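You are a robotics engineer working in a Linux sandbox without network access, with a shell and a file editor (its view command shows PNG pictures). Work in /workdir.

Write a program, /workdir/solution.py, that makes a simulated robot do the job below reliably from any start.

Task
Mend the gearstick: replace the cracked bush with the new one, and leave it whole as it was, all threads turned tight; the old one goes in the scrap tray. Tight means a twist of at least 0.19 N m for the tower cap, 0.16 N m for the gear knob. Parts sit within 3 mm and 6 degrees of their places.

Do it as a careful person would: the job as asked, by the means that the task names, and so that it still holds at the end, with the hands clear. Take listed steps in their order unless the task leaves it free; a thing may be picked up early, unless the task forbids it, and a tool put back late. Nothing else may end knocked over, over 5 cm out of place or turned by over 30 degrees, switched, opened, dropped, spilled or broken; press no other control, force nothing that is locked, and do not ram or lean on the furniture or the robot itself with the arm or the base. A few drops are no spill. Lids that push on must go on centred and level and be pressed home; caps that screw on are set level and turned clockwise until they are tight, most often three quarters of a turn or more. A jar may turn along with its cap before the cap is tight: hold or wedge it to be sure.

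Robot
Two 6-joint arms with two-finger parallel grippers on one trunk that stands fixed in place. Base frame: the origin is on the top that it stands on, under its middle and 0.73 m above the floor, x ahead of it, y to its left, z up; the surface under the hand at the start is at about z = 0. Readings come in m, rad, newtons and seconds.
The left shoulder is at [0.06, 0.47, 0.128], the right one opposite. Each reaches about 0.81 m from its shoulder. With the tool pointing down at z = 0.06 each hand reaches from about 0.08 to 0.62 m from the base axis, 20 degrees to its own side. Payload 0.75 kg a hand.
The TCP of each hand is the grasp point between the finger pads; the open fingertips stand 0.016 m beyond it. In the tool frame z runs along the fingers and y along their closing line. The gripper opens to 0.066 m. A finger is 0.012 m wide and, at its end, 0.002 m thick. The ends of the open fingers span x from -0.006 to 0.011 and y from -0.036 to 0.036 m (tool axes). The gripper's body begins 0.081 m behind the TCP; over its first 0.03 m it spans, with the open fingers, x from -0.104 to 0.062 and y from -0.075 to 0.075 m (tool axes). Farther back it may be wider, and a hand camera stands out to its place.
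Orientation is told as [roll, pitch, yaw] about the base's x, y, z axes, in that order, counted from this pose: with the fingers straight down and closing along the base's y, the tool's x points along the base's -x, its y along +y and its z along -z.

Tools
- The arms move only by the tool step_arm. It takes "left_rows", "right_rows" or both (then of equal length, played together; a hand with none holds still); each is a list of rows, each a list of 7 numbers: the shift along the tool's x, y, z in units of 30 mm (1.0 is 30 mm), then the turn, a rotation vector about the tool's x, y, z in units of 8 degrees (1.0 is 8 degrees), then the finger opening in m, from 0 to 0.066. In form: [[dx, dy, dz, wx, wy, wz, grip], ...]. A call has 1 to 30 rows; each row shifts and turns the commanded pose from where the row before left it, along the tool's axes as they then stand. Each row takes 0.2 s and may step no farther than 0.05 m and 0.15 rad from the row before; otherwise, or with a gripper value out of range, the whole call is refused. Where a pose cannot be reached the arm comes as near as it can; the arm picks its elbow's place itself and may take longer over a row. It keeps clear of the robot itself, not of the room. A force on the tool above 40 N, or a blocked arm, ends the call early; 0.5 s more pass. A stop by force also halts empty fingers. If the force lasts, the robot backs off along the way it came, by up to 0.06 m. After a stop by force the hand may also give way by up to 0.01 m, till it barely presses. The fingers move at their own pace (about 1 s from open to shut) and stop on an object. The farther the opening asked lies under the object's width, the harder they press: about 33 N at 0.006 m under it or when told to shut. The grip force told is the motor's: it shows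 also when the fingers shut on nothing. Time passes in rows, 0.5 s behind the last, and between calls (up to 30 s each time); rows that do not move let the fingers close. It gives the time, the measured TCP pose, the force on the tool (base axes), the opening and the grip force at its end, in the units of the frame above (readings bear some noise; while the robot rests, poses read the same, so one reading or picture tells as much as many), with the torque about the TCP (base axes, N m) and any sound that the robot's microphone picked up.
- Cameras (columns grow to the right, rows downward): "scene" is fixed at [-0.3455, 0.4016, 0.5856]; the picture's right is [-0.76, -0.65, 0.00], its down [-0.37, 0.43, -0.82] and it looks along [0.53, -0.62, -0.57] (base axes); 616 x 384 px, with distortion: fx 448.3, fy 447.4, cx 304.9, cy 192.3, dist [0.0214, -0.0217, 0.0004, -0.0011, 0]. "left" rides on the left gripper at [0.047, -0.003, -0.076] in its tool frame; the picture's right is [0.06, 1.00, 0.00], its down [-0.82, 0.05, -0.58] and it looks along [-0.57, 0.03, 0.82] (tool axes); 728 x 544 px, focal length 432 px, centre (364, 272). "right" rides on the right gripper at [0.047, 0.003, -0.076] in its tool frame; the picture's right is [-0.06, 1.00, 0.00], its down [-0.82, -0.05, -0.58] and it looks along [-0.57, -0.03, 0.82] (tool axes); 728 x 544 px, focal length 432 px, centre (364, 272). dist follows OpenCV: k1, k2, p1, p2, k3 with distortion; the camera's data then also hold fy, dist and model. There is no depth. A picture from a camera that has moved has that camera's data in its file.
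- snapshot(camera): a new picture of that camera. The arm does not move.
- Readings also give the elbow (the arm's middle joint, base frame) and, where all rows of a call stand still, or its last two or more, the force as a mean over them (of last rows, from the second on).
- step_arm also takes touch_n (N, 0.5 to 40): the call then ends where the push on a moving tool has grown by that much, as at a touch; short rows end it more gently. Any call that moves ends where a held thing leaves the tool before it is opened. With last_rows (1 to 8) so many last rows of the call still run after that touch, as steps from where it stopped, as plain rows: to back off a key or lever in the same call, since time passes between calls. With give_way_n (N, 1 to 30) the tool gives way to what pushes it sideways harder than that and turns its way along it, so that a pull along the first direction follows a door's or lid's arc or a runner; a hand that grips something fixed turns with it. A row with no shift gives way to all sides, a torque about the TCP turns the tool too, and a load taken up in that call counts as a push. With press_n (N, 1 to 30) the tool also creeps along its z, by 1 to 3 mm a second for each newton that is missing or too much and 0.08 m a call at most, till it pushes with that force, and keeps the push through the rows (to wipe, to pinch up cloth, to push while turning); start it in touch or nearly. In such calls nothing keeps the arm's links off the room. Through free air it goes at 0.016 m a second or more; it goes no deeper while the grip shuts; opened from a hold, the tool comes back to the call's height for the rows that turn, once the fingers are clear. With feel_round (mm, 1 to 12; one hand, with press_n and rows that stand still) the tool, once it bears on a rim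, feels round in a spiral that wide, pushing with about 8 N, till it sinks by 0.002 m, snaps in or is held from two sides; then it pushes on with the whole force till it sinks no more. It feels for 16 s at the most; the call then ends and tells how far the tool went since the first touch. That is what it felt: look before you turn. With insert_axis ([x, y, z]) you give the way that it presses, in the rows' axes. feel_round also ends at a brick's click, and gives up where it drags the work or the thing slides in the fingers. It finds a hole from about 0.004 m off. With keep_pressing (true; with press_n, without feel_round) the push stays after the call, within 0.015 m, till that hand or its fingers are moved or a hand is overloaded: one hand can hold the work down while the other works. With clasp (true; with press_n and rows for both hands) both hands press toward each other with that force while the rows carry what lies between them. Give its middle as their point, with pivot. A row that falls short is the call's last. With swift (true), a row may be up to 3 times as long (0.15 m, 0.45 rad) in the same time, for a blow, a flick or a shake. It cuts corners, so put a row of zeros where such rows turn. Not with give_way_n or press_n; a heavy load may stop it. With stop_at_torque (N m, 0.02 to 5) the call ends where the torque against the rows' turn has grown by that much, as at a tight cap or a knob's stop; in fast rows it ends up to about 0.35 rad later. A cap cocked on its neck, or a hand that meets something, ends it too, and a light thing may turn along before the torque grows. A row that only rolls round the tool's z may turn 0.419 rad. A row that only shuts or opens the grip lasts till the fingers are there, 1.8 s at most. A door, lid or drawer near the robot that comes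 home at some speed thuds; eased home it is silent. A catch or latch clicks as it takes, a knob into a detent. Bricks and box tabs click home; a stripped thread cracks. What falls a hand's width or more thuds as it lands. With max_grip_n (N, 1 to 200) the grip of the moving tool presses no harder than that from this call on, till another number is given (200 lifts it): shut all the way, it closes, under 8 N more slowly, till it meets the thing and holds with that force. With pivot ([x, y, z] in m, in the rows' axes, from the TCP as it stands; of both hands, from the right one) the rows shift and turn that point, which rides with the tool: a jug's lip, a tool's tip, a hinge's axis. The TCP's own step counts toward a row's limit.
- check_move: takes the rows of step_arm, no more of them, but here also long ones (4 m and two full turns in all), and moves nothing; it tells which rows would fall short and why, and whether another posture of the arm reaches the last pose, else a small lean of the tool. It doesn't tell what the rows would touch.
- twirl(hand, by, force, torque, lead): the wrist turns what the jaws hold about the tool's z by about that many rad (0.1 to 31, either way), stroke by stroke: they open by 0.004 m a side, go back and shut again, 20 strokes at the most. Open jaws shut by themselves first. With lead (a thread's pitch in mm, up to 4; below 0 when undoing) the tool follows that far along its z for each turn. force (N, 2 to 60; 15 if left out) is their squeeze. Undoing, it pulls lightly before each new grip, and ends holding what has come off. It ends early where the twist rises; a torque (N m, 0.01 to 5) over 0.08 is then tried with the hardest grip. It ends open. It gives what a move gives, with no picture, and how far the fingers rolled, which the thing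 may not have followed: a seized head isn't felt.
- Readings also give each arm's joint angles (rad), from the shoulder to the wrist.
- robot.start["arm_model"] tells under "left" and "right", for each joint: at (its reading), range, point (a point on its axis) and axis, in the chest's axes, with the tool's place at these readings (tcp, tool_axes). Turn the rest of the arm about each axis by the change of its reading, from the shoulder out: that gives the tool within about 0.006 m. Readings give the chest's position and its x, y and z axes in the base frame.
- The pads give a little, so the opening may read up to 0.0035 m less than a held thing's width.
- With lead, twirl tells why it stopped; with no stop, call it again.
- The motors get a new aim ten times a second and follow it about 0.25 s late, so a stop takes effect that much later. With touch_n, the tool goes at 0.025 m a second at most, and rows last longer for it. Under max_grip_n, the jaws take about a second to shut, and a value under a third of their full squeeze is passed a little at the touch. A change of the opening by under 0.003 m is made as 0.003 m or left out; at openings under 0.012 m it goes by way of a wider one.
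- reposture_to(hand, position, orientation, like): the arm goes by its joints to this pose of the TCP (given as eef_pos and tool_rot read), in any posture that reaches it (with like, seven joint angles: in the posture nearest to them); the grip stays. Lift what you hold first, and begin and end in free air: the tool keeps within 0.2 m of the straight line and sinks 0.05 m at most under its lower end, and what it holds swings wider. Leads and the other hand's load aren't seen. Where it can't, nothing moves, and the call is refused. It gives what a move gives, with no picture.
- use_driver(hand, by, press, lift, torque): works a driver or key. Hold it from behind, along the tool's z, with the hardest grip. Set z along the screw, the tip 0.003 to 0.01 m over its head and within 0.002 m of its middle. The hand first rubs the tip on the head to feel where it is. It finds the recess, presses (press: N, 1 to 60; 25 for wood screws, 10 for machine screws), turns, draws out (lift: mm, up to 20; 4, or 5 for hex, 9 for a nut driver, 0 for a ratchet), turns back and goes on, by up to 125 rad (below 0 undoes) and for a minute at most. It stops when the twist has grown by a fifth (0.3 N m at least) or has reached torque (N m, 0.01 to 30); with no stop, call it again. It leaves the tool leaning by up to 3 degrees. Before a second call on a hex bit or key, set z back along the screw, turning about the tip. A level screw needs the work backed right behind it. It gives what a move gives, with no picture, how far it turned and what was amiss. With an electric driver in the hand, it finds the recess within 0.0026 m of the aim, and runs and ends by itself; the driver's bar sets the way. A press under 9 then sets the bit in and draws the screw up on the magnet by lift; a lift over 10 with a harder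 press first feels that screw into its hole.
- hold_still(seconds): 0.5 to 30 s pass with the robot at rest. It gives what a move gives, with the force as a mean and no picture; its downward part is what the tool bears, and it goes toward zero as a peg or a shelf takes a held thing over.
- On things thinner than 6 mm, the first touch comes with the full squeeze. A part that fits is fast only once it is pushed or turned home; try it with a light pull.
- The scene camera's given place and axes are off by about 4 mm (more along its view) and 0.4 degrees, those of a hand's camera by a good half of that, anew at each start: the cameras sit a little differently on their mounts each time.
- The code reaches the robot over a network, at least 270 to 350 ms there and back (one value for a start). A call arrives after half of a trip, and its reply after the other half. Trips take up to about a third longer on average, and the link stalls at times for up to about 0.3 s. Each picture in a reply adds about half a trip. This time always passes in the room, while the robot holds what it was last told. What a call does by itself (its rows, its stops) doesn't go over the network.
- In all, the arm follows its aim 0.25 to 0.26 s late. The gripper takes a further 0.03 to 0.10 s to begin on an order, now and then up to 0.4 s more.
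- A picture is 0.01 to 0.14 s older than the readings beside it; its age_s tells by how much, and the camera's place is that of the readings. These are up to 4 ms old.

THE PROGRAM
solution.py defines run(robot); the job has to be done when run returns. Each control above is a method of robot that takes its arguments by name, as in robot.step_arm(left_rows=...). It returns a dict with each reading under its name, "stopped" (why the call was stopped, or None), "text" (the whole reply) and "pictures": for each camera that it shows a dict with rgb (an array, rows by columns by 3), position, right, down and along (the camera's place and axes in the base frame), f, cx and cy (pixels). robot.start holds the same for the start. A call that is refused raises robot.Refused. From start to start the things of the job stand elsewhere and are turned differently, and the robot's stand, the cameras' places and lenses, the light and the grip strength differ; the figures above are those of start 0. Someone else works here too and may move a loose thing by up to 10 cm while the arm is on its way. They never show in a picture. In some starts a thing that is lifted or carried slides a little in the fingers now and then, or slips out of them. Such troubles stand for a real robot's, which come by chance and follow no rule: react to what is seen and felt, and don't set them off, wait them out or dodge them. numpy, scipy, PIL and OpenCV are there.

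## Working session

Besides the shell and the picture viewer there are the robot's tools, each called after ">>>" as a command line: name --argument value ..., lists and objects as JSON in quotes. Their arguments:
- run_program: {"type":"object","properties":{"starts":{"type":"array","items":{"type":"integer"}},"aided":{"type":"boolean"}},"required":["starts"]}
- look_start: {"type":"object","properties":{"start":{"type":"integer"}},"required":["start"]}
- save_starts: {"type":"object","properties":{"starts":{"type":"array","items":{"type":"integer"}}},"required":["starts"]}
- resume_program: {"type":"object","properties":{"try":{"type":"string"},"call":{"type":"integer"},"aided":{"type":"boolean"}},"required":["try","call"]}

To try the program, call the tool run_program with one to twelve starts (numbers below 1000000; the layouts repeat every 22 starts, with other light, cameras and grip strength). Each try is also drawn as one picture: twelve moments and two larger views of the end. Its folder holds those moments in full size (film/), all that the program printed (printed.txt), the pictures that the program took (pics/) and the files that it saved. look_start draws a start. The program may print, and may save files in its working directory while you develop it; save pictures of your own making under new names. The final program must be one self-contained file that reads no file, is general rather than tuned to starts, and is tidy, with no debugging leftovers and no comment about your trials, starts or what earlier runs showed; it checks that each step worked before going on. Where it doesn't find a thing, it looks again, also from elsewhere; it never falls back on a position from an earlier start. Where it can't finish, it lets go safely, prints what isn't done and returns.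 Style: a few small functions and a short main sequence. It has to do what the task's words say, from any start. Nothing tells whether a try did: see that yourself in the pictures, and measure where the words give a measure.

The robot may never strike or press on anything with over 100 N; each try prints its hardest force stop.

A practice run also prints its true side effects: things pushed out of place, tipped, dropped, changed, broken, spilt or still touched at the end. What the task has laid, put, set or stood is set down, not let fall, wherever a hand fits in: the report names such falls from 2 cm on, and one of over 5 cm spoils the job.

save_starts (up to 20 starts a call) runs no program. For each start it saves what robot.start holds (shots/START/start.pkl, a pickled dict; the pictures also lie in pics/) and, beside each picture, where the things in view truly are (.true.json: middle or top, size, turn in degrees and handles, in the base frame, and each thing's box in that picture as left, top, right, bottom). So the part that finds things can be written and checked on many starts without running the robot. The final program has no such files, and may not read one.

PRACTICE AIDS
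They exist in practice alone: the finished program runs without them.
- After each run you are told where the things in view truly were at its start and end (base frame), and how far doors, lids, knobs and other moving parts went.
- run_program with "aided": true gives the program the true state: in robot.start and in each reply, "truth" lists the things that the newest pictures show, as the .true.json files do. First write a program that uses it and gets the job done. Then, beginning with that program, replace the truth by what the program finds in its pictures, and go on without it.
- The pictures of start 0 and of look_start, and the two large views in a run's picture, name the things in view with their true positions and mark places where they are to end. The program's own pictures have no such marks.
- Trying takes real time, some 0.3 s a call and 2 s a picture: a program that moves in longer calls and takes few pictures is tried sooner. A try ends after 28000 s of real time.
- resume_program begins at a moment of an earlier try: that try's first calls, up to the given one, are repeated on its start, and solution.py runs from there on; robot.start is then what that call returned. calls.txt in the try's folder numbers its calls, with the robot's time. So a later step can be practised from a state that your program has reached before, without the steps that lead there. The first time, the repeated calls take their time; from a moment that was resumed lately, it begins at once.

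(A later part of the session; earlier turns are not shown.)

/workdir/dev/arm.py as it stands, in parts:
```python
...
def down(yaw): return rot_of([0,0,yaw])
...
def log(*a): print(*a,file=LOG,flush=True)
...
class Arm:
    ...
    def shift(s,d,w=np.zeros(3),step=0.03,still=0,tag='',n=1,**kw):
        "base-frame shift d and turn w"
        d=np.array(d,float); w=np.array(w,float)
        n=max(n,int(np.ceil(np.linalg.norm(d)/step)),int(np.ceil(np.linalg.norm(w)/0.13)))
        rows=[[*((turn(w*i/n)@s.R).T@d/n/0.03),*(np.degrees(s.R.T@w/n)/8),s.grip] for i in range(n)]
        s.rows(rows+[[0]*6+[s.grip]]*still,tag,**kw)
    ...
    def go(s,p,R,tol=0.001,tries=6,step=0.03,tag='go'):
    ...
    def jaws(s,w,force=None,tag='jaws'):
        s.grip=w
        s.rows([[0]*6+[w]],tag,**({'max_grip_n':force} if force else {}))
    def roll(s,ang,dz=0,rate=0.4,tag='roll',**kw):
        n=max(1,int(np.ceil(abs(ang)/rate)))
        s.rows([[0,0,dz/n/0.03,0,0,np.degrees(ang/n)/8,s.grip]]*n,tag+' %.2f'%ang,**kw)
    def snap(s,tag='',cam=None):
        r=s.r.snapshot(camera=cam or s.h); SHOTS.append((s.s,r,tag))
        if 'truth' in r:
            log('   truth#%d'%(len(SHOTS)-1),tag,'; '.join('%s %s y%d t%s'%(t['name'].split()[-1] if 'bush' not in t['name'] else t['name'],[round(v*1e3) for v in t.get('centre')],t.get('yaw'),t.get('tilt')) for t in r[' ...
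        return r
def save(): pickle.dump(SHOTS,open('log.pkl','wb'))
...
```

```bash
cd /workdir; cat > dev/L <<'E'
#!/bin/bash
# print the last run's log
d=$(ls -d /workdir/runs/* | tail -1); [ -n "$1" ] && d=$(ls -d /workdir/runs/$1* | tail -1)
sed -e 's/, /,/g; s/  */ /g; s/\[ /[/g; s/ y-90 t0//g; s/new bush \[164,94,16\] y-7 t90; //' $d/log.txt
E
chmod +x dev/L; dev/L | grep -v -e '^back' -e '^jaws' -e 'roll 5' | sed 's/gaiter.*knob/knob/'
```

```text
go n=0 e=[1.1 -1.1 -0.7] t 3.2 p [248.9 101.1 240.7] r [-0.2 -0.4 -80.2] F [3.4 -7.8 2.3] M [-0.1,-0.06,0.13] w 66.0 0.1 q7 -0.30 
go n=4 e=[-0.8 -0.3 -0.1] t 9.4 p [131.8 -16.7 213.6] r [-0.1 0.0 -80.2] F [3.2 -16.8 4.9] M [0.11,-0.02,0.07] w 66.0 0.0 q7 0.02 
go n=1 e=[-0.6 -0.1 -1.0] t 10.9 p [131.6 -16.9 174.5] r [-0.1 0.0 -80.2] F [2.6 -16.1 3.6] M [0.12,-0.04,0.05] w 66.0 0.0 q7 0.02 
roll 2.80 t 13.2 p [130.7 -15.6 173.6] r [0.1 0.0 119.7] F [1.8 -7.7 0.0] M [0.12,0.05,0.08] w 66.0 0.0 q7 -2.77 
roll -5.60 t 18.8 p [131.4 -15.0 174.5] r [-0.1 -0.1 78.9] F [0.0 4.4 -6.4] M [-0.25,-0.17,-0.12] w 34.8 19.7 q7 2.80 
pull t 20.4 p [131.2 -13.5 176.8] r [0.1 -0.7 79.4] F [-1.4 15.9 -17.8] M [-0.3,-0.26,-0.14] w 34.8 19.4 q7 2.81 
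 truth#0 rod [130,-14,96] y-88 t1; knob [131,-12,173] y-129 t1
roll -5.60 t 34.3 p [133.1 -14.5 178.4] r [-0.4 0.1 79.3] F [-0.1 7.8 -4.8] M [-0.32,-0.26,-0.11] w 36.4 23.3 q7 2.81 
pull t 35.9 p [133.0 -13.5 181.2] r [-0.3 -0.3 79.8] F [-0.9 14.3 -14.5] M [-0.33,-0.34,-0.13] w 36.4 22.8 q7 2.81 
 truth#1 rod [131,-14,96] y-89 t1; knob [132,-13,174] y-169 t1
roll -5.60 t 49.2 p [133.1 -15.2 178.7] r [-0.4 0.2 79.3] F [1.3 1.9 -0.1] M [-0.25,-0.24,-0.15] w 36.3 22.6 q7 2.81 
pull t 50.7 p [132.9 -13.2 181.8] r [-0.1 -0.5 79.7] F [-1.6 15.5 -15.6] M [-0.25,-0.35,-0.11] w 36.3 22.7 q7 2.81 
 truth#2 rod [131,-14,96] y-90 t1; knob [132,-12,176] y151 t1
roll -5.60 t 64.1 p [132.9 -15.2 180.1] r [-0.2 0.1 79.2] F [1.3 -0.9 -1.8] M [-0.14,-0.06,-0.16] w 36.1 23.2 q7 2.80 
pull t 65.6 p [133.5 -13.2 182.9] r [-0.2 -0.4 79.8] F [0.3 7.2 -10.2] M [-0.35,-0.28,-0.14] w 36.1 22.6 q7 2.81 
 truth#3 rod [131,-14,96] y-89 t1; knob [132,-14,177] y111 t1
roll -5.60 t 79.2 p [132.8 -15.0 182.0] r [-0.4 0.2 79.0] F [0.1 3.2 -4.7] M [-0.26,-0.24,-0.13] w 36.4 22.7 q7 2.80 
pull t 80.7 p [133.1 -13.0 184.8] r [-0.1 -0.5 79.5] F [-0.3 15.0 -15.0] M [-0.25,-0.39,-0.13] w 36.4 23.1 q7 2.81 
 truth#4 rod [131,-14,96] y-88 t1; knob [132,-13,178] y72 t1
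roll -5.60 t 94.5 p [133.2 -15.4 184.7] r [-0.3 0.5 79.1] F [1.3 -0.2 0.1] M [-0.03,-0.12,-0.12] w 36.1 22.3 q7 2.80 
pull t 96.0 p [132.7 -13.9 187.3] r [-0.3 0.2 79.6] F [-1.1 12.4 -14.1] M [-0.33,-0.29,-0.18] w 36.1 22.6 q7 2.81 
 truth#5 rod [131,-14,96] y-89 t1; knob [132,-13,179] y31 t1
roll -5.60 t 109.5 p [131.8 -14.6 186.2] r [-0.2 0.4 79.6] F [2.2 -5.8 1.6] M [0.01,0.07,-0.11] w 36.5 22.1 q7 2.81 
pull t 111.0 p [130.7 -12.4 192.2] r [0.1 -0.1 79.7] F [-0.7 6.3 -5.6] M [-0.12,-0.09,-0.05] w 36.5 21.9 q7 2.81 
 truth#6 rod [130,-15,93] y-88 t0; knob [130,-12,183] y-9 t2
pull t 113.2 p [130.3 -12.7 200.6] r [0.0 0.2 79.7] F [-1.6 10.1 -7.5] M [-0.11,-0.07,-0.03] w 36.5 22.1 q7 2.81 
roll -5.60 t 127.7 p [134.9 -16.1 189.6] r [-0.7 0.9 79.4] F [3.4 0.5 0.6] M [0.14,0.08,-0.27] w 33.4 13.4 q7 2.81 
pull t 129.2 p [131.9 -13.2 196.2] r [0.0 0.2 79.7] F [-0.5 10.5 -5.4] M [-0.13,-0.07,-0.12] w 32.8 20.7 q7 2.81 
 truth#7 rod [138,-8,93] y-80 t0; knob [133,-1,184] y3 t3
pull t 131.3 p [131.8 -13.1 205.9] r [-0.1 0.5 79.8] F [-0.8 14.0 -7.1] M [-0.13,-0.12,-0.1] w 32.8 20.8 q7 2.81 
roll -5.60 t 147.0 p [129.7 -14.8 189.8] r [0.0 0.5 78.9] F [1.7 -9.4 3.7] M [0.14,-0.07,-0.07] w 0.0 12.2 q7 2.81 
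pull t 148.6 p [129.3 -13.6 198.9] r [0.1 0.5 79.4] F [-1.1 11.0 -5.6] M [-0.08,-0.09,-0.08] w 0.0 12.5 q7 2.81 
 truth#8 rod [138,-8,93] y-80 t0; knob [-478,351,-712] y-94 t74
pull t 150.7 p [129.4 -13.7 206.5] r [0.0 0.7 79.5] F [-2.8 13.6 -5.0] M [-0.1,-0.1,-0.09] w 0.0 11.9 q7 2.81 
up t 152.2 p [129.1 -12.5 226.9] r [0.0 0.8 79.4] F [-1.9 15.0 -7.6] M [-0.05,-0.1,0.01] w 0.0 12.0 q7 2.81 
 truth#9 rod [138,-8,93] y-80 t0; knob [-478,351,-712] y-94 t74
roll 2.80 t 155.3 p [129.8 -14.7 227.8] r [-0.2 -1.0 -80.4] F [1.3 -5.2 4.3] M [0.11,0.01,0.11] w 0.0 12.2 q7 0.02 
 truth#10 rod [138,-8,93] y-80 t0; knob [-478,351,-712] y-94 t74
```

```bash
cd /workdir; cat > dev/ex1.py <<'E'
def unscrew(a,n,pitch,force,opening,first):
    for k in range(n):
        a.roll(a.q[5]+2.85,tag='back')
        a.jaws(0,force)
        a.roll(-5.7,-pitch*0.9)
        if k>=first:
            z0=a.p[2]
            a.shift([0,0,0.008],n=3,tag='pull')
            a.snap()
            if a.p[2]-z0>0.004:
                a.shift([0,0,0.008],n=3,tag='pull2')
                if a.p[2]-z0>0.011: return True
                a.shift([0,0,-0.008],n=3,tag='back')
            a.shift([0,0,-0.008],n=3,tag='back')
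        a.jaws(opening)
def yaw(a): return a.s[a.h+'_tool_rot'][2]
def park(a,spot,z,opening=0.066):
    a.roll(a.q[5])
    a.snap('held')
    Y=down(-1.57)
    a.go([*spot,a.p[2]],Y,tries=1)
    a.go([*spot,z+0.012],Y,tries=3)
    a.snap('low')
    a.shift([0,0,-0.025],n=8,tag='touch',touch_n=8)
    a.snap('down')
    a.jaws(opening)
    a.snap('open')
    a.go([*spot,0.08],Y,tries=1)
    a.snap('above')
    a.go([*spot,0.21],Y,tries=1)
    a.grip=0.066
def look(a,g):
    Y=down(-1.57)
    for d in ([0,0.09,0.2],[0,0.05,0.2]):
        a.go(g+d,Y,tries=1); a.snap('look')
def run(robot):
    a=Arm(robot,'left')
    g=np.array([0.13,-0.015,0])+[0.001,-0.002,-0.0015]
    Y=down(-1.4)
    a.go([0.25,0.1,0.24],Y,tries=1)
    a.go(g+[0,0,0.215],Y)
    a.go(g+[0,0,0.175],Y)
    if not unscrew(a,8,0.00125,25,0.055,5): return
    a.shift([0,0,0.02],n=3,tag='up')
    park(a,(0.26,0.12),0.025)
    look(a,g)
    Y=down(-1.57)
    a.go(g+[0,0,0.19],Y); a.snap('over')
    a.go(g+[0,0,0.112],Y); a.snap('at gaiter')
    a.jaws(0,15); a.snap('gaiter held')
    for i in range(3):
        a.shift([0,0,0.008],n=3,tag='pull'); a.snap()
    a.go(g+[0,0,0.2],Y,step=0.01,tries=1)
    park(a,(0.26,0.04),0.018)
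    look(a,g)
    a.go(g+[0,0,0.19],Y); a.snap('over')
    a.go(g+[0,0,0.10],Y); a.snap('at cap')
    a.shift([0,0,-0.02],n=8,tag='touch',touch_n=10); a.snap('at cap')
    save()
E
cat dev/arm.py dev/ex1.py > solution.py
```

```text
(no output)
```

>>> run_program --starts '[8]' --aided true

```text
start 8: the program ran to its end; ended at 191 s after 110 calls; force stops 0; side effects: none; picture: runs/012_start8/film.png
truly, at the start (base frame, m): gearstick middle [0.13, -0.015, 0.031], turned -90.0 degrees; gear lever rod middle [0.13, -0.015, 0.093], turned -90.0 degrees; new bush middle [0.164, 0.094, 0.016], turned -7.0 degrees; lever gaiter middle [0.13, -0.015, 0.113], turned -90.0 degrees; tower cap middle [0.13, -0.015, 0.077], turned -90.0 degrees; gear knob middle [0.13, -0.015, 0.169], turned -90.0 degrees; scrap tray top [0.047, -0.214, 0.004], turned 95.0 degrees; yellow plug middle [0.459, -0.46, 0.007], turned 90.0 degrees; yellow plug middle [0.459, -0.5, 0.007], turned 90.0 degrees; gearstick leaflet middle [0.506, -0.032, 0.133], turned -93.0 degrees; blue plug middle [0.459, -0.52, 0.007], turned 90.0 degrees; yellow test lead middle [0.303, -0.48, 0.003]; blue plug middle [0.459, -0.56, 0.007], turned 90.0 degrees; blue test lead middle [0.303, -0.54, 0.003]; spare parts board middle [0.133, 0.223, 0.005], turned -101.0 degrees; scrap tray middle [0.047, -0.214, 0.018], turned -85.0 degrees
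truly, at the end (base frame, m): gearstick middle [0.13, -0.015, 0.031], turned -90.0 degrees; gear lever rod middle [0.13, -0.015, 0.093], turned -90.0 degrees; new bush middle [0.164, 0.094, 0.016], turned -7.0 degrees; lever spring middle [0.13, -0.015, 0.082], turned -90.0 degrees; lever gaiter middle [0.261, 0.038, 0.019], turned -87.0 degrees; tower cap middle [0.13, -0.015, 0.077], turned -90.0 degrees; gear knob middle [0.259, 0.119, 0.019], turned -141.0 degrees; scrap tray top [0.047, -0.214, 0.004], turned 95.0 degrees; scrap tray middle [0.047, -0.214, 0.018], turned -85.0 degrees; yellow plug middle [0.459, -0.46, 0.007], turned 90.0 degrees; yellow plug middle [0.459, -0.5, 0.007], turned 90.0 degrees; spare parts board middle [0.133, 0.223, 0.005], turned -101.0 degrees; blue plug middle [0.459, -0.52, 0.007], turned 90.0 degrees; yellow test lead middle [0.303, -0.48, 0.003]; blue plug middle [0.459, -0.56, 0.007], turned 90.0 degrees; blue test lead middle [0.303, -0.54, 0.003]
```

```bash
cd /workdir; dev/L | grep -v -e '^back' | tail -n +15 | sed 's/ M \[[^]]*\]//; s/rod \[130,-15,93\][^;]*; //; s/cap \[130,-15,77\];//'
```

```text
jaws t 57.6 p [132.0 -14.4 181.1] r [-0.3 0.3 81.8] F [0.7 -0.3 -1.2] w 55.1 0.1 q7 2.85 
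jaws t 63.5 p [131.2 -15.4 181.5] r [0.2 0.6 115.4] F [0.3 -1.5 0.1] w 36.5 22.7 q7 -2.85 
roll -5.70 t 67.5 p [132.4 -14.4 182.5] r [-0.5 0.3 81.0] F [0.4 2.8 -0.6] w 36.4 22.6 q7 2.84 
jaws t 68.8 p [131.9 -14.9 182.4] r [-0.4 0.6 81.7] F [3.3 -11.1 2.8] w 55.4 0.2 q7 2.85 
jaws t 74.6 p [131.2 -15.2 183.9] r [0.1 0.7 115.6] F [-0.4 -2.4 0.0] w 36.4 22.6 q7 -2.84 
roll -5.70 t 78.7 p [132.2 -15.1 185.1] r [-0.5 0.7 81.4] F [0.2 4.5 -3.8] w 36.4 22.2 q7 2.85 
pull t 80.2 p [132.7 -13.4 188.1] r [-0.5 -0.3 81.7] F [-1.6 15.2 -13.4] w 36.4 22.2 q7 2.85 
 truth#0 rod [131,-14,96] y-88 t1; gaiter [131,-14,113] y-89 t2;  knob [132,-13,179] y64 t1
jaws t 84.4 p [132.1 -15.3 185.4] r [-0.3 0.4 81.7] F [-1.2 7.2 -2.6] w 55.4 0.0 q7 2.85 
jaws t 90.2 p [131.8 -15.2 184.2] r [0.0 0.4 115.6] F [1.0 -3.4 -0.1] w 36.1 22.5 q7 -2.84 
roll -5.70 t 94.1 p [132.1 -15.4 185.1] r [-0.3 0.5 81.2] F [2.3 -9.3 1.9] w 36.1 21.8 q7 2.84 
pull t 95.6 p [131.9 -13.1 189.3] r [-0.2 0.0 81.6] F [-0.4 5.5 -5.9] w 36.1 22.6 q7 2.85 
 truth#1 gaiter [130,-15,113] y-89 t0;  knob [131,-13,182] y29 t1
pull2 t 97.8 p [131.5 -13.7 200.1] r [-0.3 0.4 81.6] F [-1.1 8.7 -6.1] w 36.1 22.0 q7 2.85 
up t 99.2 p [131.4 -12.2 226.1] r [-0.5 0.9 81.6] F [-2.4 15.4 -7.9] w 36.1 21.9 q7 2.85 
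roll 2.85 t 101.7 p [131.4 -13.7 225.7] r [0.1 -0.9 -80.8] F [-0.5 1.3 -0.8] w 36.1 21.9 q7 0.01 
 truth#2 held gaiter [130,-15,113] y-89 t0;  knob [131,-13,218] y-133 t2
go n=0 e=[-2.1 4.6 5.0] t 104.8 p [262.1 115.4 220.7] r [-0.6 0.2 -90.3] F [5.4 -8.4 1.1] w 36.1 22.3 q7 -0.53 
go n=2 e=[0.5 -0.9 2.7] t 110.0 p [259.5 120.9 34.3] r [-0.1 0.2 -90.0] F [6.0 -8.6 -3.4] w 36.1 22.0 q7 -0.52 
 truth#3 low gaiter [130,-15,113] y-89 t0;  knob [259,121,26] y-141 t1
touch t 112.9 p [260.1 119.3 28.1] r [0.5 -0.8 -90.0] F [-0.3 -1.3 -1.1] w 36.1 22.1 q7 -0.52 stopped in row 7 (left hand): the force on the tool changed by as much as was asked; the commanded pose now lies on the row's line,as far along as the tool got 
 truth#4 down gaiter [130,-15,113] y-89 t0;  knob [259,119,19] y-141 t1
jaws t 114.9 p [259.9 120.2 28.2] r [0.5 -0.6 -90.0] F [3.1 -5.9 -0.8] w 66.0 0.1 q7 -0.52 
 truth#5 open gaiter [130,-15,113] y-89 t0;  knob [259,119,19] y-141 t0
go n=0 e=[3.4 -5.1 6.2] t 117.0 p [256.6 125.1 73.8] r [-0.6 1.1 -90.3] F [0.3 0.9 -5.9] w 66.0 0.1 q7 -0.52 
 truth#6 above gaiter [130,-15,113] y-89 t0;  knob [259,119,19] y-141 t0
go n=0 e=[-0.6 3.6 0.1] t 119.6 p [260.6 116.4 209.9] r [-0.1 0.0 -90.2] F [-1.4 0.0 -5.6] w 66.0 0.0 q7 -0.52 
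go n=0 e=[-0.8 -1.6 -4.4] t 121.7 p [131.8 74.6 202.9] r [0.7 -0.5 -89.8] F [-0.7 7.6 -2.6] w 66.0 0.1 q7 -0.17 
 truth#7 look gaiter [130,-15,113] y-89 t0;  knob [259,119,19] y-141 t0
go n=0 e=[-0.3 0.2 5.6] t 123.8 p [131.3 32.8 192.9] r [0.2 0.8 -89.7] F [-1.7 12.4 -5.5] w 66.0 0.0 q7 -0.15 
 truth#8 look gaiter [130,-15,113] y-89 t0;  knob [259,119,19] y-141 t0
go n=5 e=[0.3 0.6 0.6] t 131.3 p [130.7 -17.6 187.9] r [0.0 -0.2 -90.2] F [-0.2 6.2 -1.0] w 66.0 0.0 q7 -0.15 
 truth#9 over gaiter [130,-15,113] y-89 t0;  knob [259,119,19] y-141 t0
go n=5 e=[1.3 0.3 -0.2] t 140.2 p [129.7 -17.3 110.7] r [0.0 0.1 -90.2] F [1.4 -14.1 -0.8] w 66.0 0.0 q7 -0.15 
 truth#10 at gaiter gaiter [130,-15,113] y-89 t0;  knob [259,119,19] y-141 t0
jaws t 143.2 p [131.3 -15.6 111.1] r [-0.1 -0.1 -90.3] F [1.1 -7.9 -0.9] w 43.3 12.4 q7 -0.15 
 truth#11 gaiter held gaiter [130,-15,113] y-89 t0;  knob [259,119,19] y-141 t0
pull t 145.3 p [131.1 -15.2 113.1] r [-0.1 0.2 -90.3] F [-0.5 -0.5 -9.3] w 43.3 12.4 q7 -0.15 
 truth#12 gaiter [130,-15,116] y-89 t1;  knob [259,119,19] y-141 t0
pull t 147.4 p [130.5 -12.1 119.2] r [-0.3 1.0 -90.3] F [-1.1 -0.3 -7.5] w 43.3 12.7 q7 -0.15 
 truth#13 rod [130,-14,93] y-89 t1; gaiter [129,-12,121] y-89 t5;  knob [259,119,19] y-141 t0
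pull t 149.4 p [130.6 -10.9 122.4] r [-0.3 1.4 -90.3] F [-1.5 6.1 -17.4] w 43.3 12.8 q7 -0.15 
 truth#14 rod [130,-14,96] y-89 t1; gaiter [130,-12,124] y-89 t5;  knob [259,119,19] y-141 t0
go n=0 e=[-0.8 0.7 -19.2] t 152.8 p [131.8 -17.7 217.7] r [0.3 -1.9 -90.0] F [-1.6 13.2 -7.0] w 43.0 16.3 q7 -0.15 
roll -0.15 t 153.9 p [131.9 -18.9 218.6] r [0.1 -2.3 -81.5] F [-0.5 2.6 -1.8] w 43.0 16.2 q7 0.00 
 truth#15 held spring [130,-15,82]; gaiter [132,-20,219] y-80 t1;  knob [259,119,19] y-141 t0
go n=0 e=[-1.9 -0.5 6.5] t 156.6 p [261.9 40.5 212.1] r [-0.7 0.8 -89.5] F [-0.9 -0.3 -2.7] w 43.0 15.7 q7 -0.43 
go n=2 e=[0.1 -2.1 3.2] t 161.7 p [259.9 42.1 26.8] r [-0.2 0.7 -89.5] F [2.5 -6.9 -4.2] w 43.0 15.9 q7 -0.43 
 truth#16 low gaiter [259,41,26] y-87 t2;  knob [259,119,19] y-141 t0
touch t 164.9 p [261.6 39.1 20.0] r [0.5 -0.7 -89.4] F [0.4 -0.3 0.1] w 43.0 15.7 q7 -0.42 stopped in row 8 (left hand): the force on the tool changed by as much as was asked; the commanded pose now lies on the row's line,as far along as the tool got 
 truth#17 down gaiter [260,38,19] y-87 t1;  knob [259,119,19] y-141 t0
jaws t 166.8 p [260.9 40.0 19.7] r [0.3 -0.5 -89.3] F [3.1 -6.4 0.1] w 66.0 0.0 q7 -0.42 
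 truth#18 open gaiter [261,38,19] y-87 t0;  knob [259,119,19] y-141 t0
go n=0 e=[0.6 -2.5 8.4] t 169.1 p [259.4 42.5 71.6] r [-0.4 1.1 -90.1] F [-1.0 1.0 -4.2] w 66.0 0.1 q7 -0.44 
 truth#19 above gaiter [261,38,19] y-87 t0;  knob [259,119,19] y-141 t0
go n=0 e=[0.5 -1.6 0.8] t 171.8 p [259.5 41.6 209.2] r [0.0 0.2 -90.1] F [0.5 1.7 -5.7] w 66.0 0.0 q7 -0.44 
go n=0 e=[2.3 3.9 -5.3] t 173.9 p [128.7 69.1 203.8] r [0.5 -0.8 -90.4] F [2.4 -12.2 2.7] w 66.0 0.0 q7 -0.17 
 truth#20 look gaiter [261,38,19] y-87 t0;  knob [259,119,19] y-141 t0
go n=0 e=[-2.1 -1.2 2.5] t 176.1 p [133.1 34.2 196.0] r [0.1 0.4 -89.9] F [0.8 11.9 -4.9] w 66.0 0.0 q7 -0.16 
 truth#21 look gaiter [261,38,19] y-87 t0;  knob [259,119,19] y-141 t0
go n=1 e=[0.4 0.7 0.6] t 178.3 p [130.6 -17.7 187.9] r [0.1 0.1 -89.9] F [-3.0 14.2 -5.6] w 66.0 0.1 q7 -0.14 
 truth#22 over spring [130,-15,82]; gaiter [261,38,19] y-87 t0;  knob [259,119,19] y-141 t0
go n=5 e=[0.4 -1.1 -2.0] t 187.2 p [130.6 -15.9 100.5] r [-0.3 -0.3 -89.6] F [-1.0 10.7 -1.2] w 66.0 0.1 q7 -0.14 
 truth#23 at cap spring [130,-15,82]; gaiter [261,38,19] y-87 t0;  knob [259,119,19] y-141 t0
touch t 190.3 p [131.7 -19.6 83.5] r [-0.2 -0.9 -89.5] F [-0.4 -2.2 3.3] w 66.0 0.0 q7 -0.14 
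 truth#24 at cap spring [130,-15,82]; gaiter [261,38,19] y-87 t0;  knob [259,119,19] y-141 t0
```

```bash
cd /workdir && ls && ls dev runs && cat dev/arm.py && cat dev/ex1.py
```

```text
__pycache__
dev
pics
runs
shots
solution.py
start0
sum.py
dev:
L
arm.py
base.py
ex1.py
kin.py
look1.py
mont.py
plate1.py
plate2.py
plate3.py
plot.py
pr.sh

runs:
003_start0
004_start14
005_start0
005_start8
006_start8
007_start8
008_start14
009_start2
010_start14
010_start2
011_start8
012_start8
import numpy as np, cv2, pickle, time, sys
from scipy.spatial.transform import Rotation as Rot
R0=np.diag([-1.,1,-1])
JN=[0,1,3,4,5,6]
def turn(v): return Rot.from_rotvec(v).as_matrix()
def rotvec(R): return Rot.from_matrix(R).as_rotvec()
def rot_of(rpy): return Rot.from_euler('xyz',rpy).as_matrix()@R0
def down(yaw): return rot_of([0,0,yaw])
LOG=open('log.txt','w')
def log(*a): print(*a,file=LOG,flush=True)
np.set_printoptions(precision=1,suppress=True,linewidth=200,floatmode='fixed')
SLACK=np.array([3,9,4.5,1,0.5,3])*1e-3
SHOTS=[]
class Arm:
    def __init__(s,robot,h):
        s.r=robot; s.h=h; s.read(robot.start); s.grip=max(s.width,0) if s.s[h+'_finger_force']<3 else 0.0; s.u=np.zeros(6)
        m=robot.start.get('arm_model') or MODEL
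        m=m[h]
        s.at=np.array(m['at'])[JN]; s.pt=np.array(m['point'])[JN]+robot.start['chest position']; s.ax=np.array(m['axis'])[JN]
    def read(s,r):
        s.s=r; h=s.h
        s.p=np.array(r[h+'_eef_pos']); s.R=rot_of(r[h+'_tool_rot']); s.q=np.array(r[h+'_joint angles'])[JN]
        s.F=np.array(r[h+'_ft_force']); s.M=np.array(r[h+'_moment']); s.width=r[h+'_width']
    def jac(s):
        D=np.eye(3); t=np.zeros(3); cols=[]
        for a,o,dq in zip(s.ax,s.pt,s.q-s.at):
            w=D@a; c=D@o+t; cols.append(np.r_[np.cross(w,s.p-c),w])
            E=turn(w*dq); D=E@D; t=c+E@(t-c)
        return np.array(cols).T
    def show(s,tag=''):
        r=s.s;h=s.h
        skip=('stopped','clock','left_','right_','chest','left joints allow','right joints allow')
        extra=[l for l in r['text'].split('\n') if not l.startswith(skip)]
        log(tag,'t',r.get('clock'),'p',s.p*1e3,'r',np.degrees(r[h+'_tool_rot']),'F',s.F,'M',r[h+'_moment'],'w %.1f'%(s.width*1e3),r[h+'_finger_force'],'q7 %.2f'%s.q[5],r['stopped'] or '',extra or '')
    def rows(s,rows,tag='',**kw):
        while rows:
            s.read(s.r.step_arm(**{s.h+'_rows':[[float(v) for v in r] for r in rows[:30]]},**kw)); rows=rows[30:]
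            if tag: s.show(tag)
            if s.s['stopped']: break
    def shift(s,d,w=np.zeros(3),step=0.03,still=0,tag='',n=1,**kw):
        "base-frame shift d and turn w"
        d=np.array(d,float); w=np.array(w,float)
        n=max(n,int(np.ceil(np.linalg.norm(d)/step)),int(np.ceil(np.linalg.norm(w)/0.13)))
        rows=[[*((turn(w*i/n)@s.R).T@d/n/0.03),*(np.degrees(s.R.T@w/n)/8),s.grip] for i in range(n)]
        s.rows(rows+[[0]*6+[s.grip]]*still,tag,**kw)
    def err(s,p,R): return np.r_[p-s.p,rotvec(R@s.R.T)]
    def go(s,p,R,tol=0.001,tries=6,step=0.03,tag='go'):
        p=np.array(p,float)
        for i in range(tries):
            e=s.err(p,R)
            if i and np.linalg.norm(e[:2])<tol and abs(e[2])<1.5*tol and np.linalg.norm(e[3:])<0.012: break
            J=s.jac(); dq=np.linalg.solve(J,e)
            want=np.where(abs(dq)>0.002,np.sign(dq)*SLACK,s.u)
            cmd=e+J@(want-s.u)
            p0,Ra=s.p,s.R
            s.shift(cmd[:3],cmd[3:],step,still=1)
            moved=-np.linalg.solve(J,s.err(p0,Ra))
            s.u=np.where(abs(moved)>0.003,np.sign(moved)*SLACK,np.clip(want+dq-moved,-SLACK,SLACK))
            if VERB: log('   it',i,'dq',dq*1e3,'moved',moved*1e3,'err',s.err(p,R)*1e3)
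            if s.s['stopped']: break
        s.show('%s n=%d e=%s'%(tag,i,s.err(p,R)[:3]*1e3))
    def jaws(s,w,force=None,tag='jaws'):
        s.grip=w
        s.rows([[0]*6+[w]],tag,**({'max_grip_n':force} if force else {}))
    def roll(s,ang,dz=0,rate=0.4,tag='roll',**kw):
        n=max(1,int(np.ceil(abs(ang)/rate)))
        s.rows([[0,0,dz/n/0.03,0,0,np.degrees(ang/n)/8,s.grip]]*n,tag+' %.2f'%ang,**kw)
    def snap(s,tag='',cam=None):
        r=s.r.snapshot(camera=cam or s.h); SHOTS.append((s.s,r,tag))
        if 'truth' in r:
            log('   truth#%d'%(len(SHOTS)-1),tag,'; '.join('%s %s y%d t%s'%(t['name'].split()[-1] if 'bush' not in t['name'] else t['name'],[round(v*1e3) for v in t.get('centre')],t.get('yaw'),t.get('tilt')) for t in r['truth'] if any(k in t['name'] for k in ('bush','gaiter','cap','knob','spring','rod'))))
        return r
def save(): pickle.dump(SHOTS,open('log.pkl','wb'))
VERB=False
def unscrew(a,n,pitch,force,opening,first):
    for k in range(n):
        a.roll(a.q[5]+2.85,tag='back')
        a.jaws(0,force)
        a.roll(-5.7,-pitch*0.9)
        if k>=first:
            z0=a.p[2]
            a.shift([0,0,0.008],n=3,tag='pull')
            a.snap()
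            if a.p[2]-z0>0.004:
                a.shift([0,0,0.008],n=3,tag='pull2')
                if a.p[2]-z0>0.011: return True
                a.shift([0,0,-0.008],n=3,tag='back')
            a.shift([0,0,-0.008],n=3,tag='back')
        a.jaws(opening)
def yaw(a): return a.s[a.h+'_tool_rot'][2]
def park(a,spot,z,opening=0.066):
    a.roll(a.q[5])
    a.snap('held')
    Y=down(-1.57)
    a.go([*spot,a.p[2]],Y,tries=1)
    a.go([*spot,z+0.012],Y,tries=3)
    a.snap('low')
    a.shift([0,0,-0.025],n=8,tag='touch',touch_n=8)
    a.snap('down')
    a.jaws(opening)
    a.snap('open')
    a.go([*spot,0.08],Y,tries=1)
    a.snap('above')
    a.go([*spot,0.21],Y,tries=1)
    a.grip=0.066
def look(a,g):
    Y=down(-1.57)
    for d in ([0,0.09,0.2],[0,0.05,0.2]):
        a.go(g+d,Y,tries=1); a.snap('look')
def run(robot):
    a=Arm(robot,'left')
    g=np.array([0.13,-0.015,0])+[0.001,-0.002,-0.0015]
    Y=down(-1.4)
    a.go([0.25,0.1,0.24],Y,tries=1)
    a.go(g+[0,0,0.215],Y)
    a.go(g+[0,0,0.175],Y)
    if not unscrew(a,8,0.00125,25,0.055,5): return
    a.shift([0,0,0.02],n=3,tag='up')
    park(a,(0.26,0.12),0.025)
    look(a,g)
    Y=down(-1.57)
    a.go(g+[0,0,0.19],Y); a.snap('over')
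    a.go(g+[0,0,0.112],Y); a.snap('at gaiter')
    a.jaws(0,15); a.snap('gaiter held')
    for i in range(3):
        a.shift([0,0,0.008],n=3,tag='pull'); a.snap()
    a.go(g+[0,0,0.2],Y,step=0.01,tries=1)
    park(a,(0.26,0.04),0.018)
    look(a,g)
    a.go(g+[0,0,0.19],Y); a.snap('over')
    a.go(g+[0,0,0.10],Y); a.snap('at cap')
    a.shift([0,0,-0.02],n=8,tag='touch',touch_n=10); a.snap('at cap')
    save()
```

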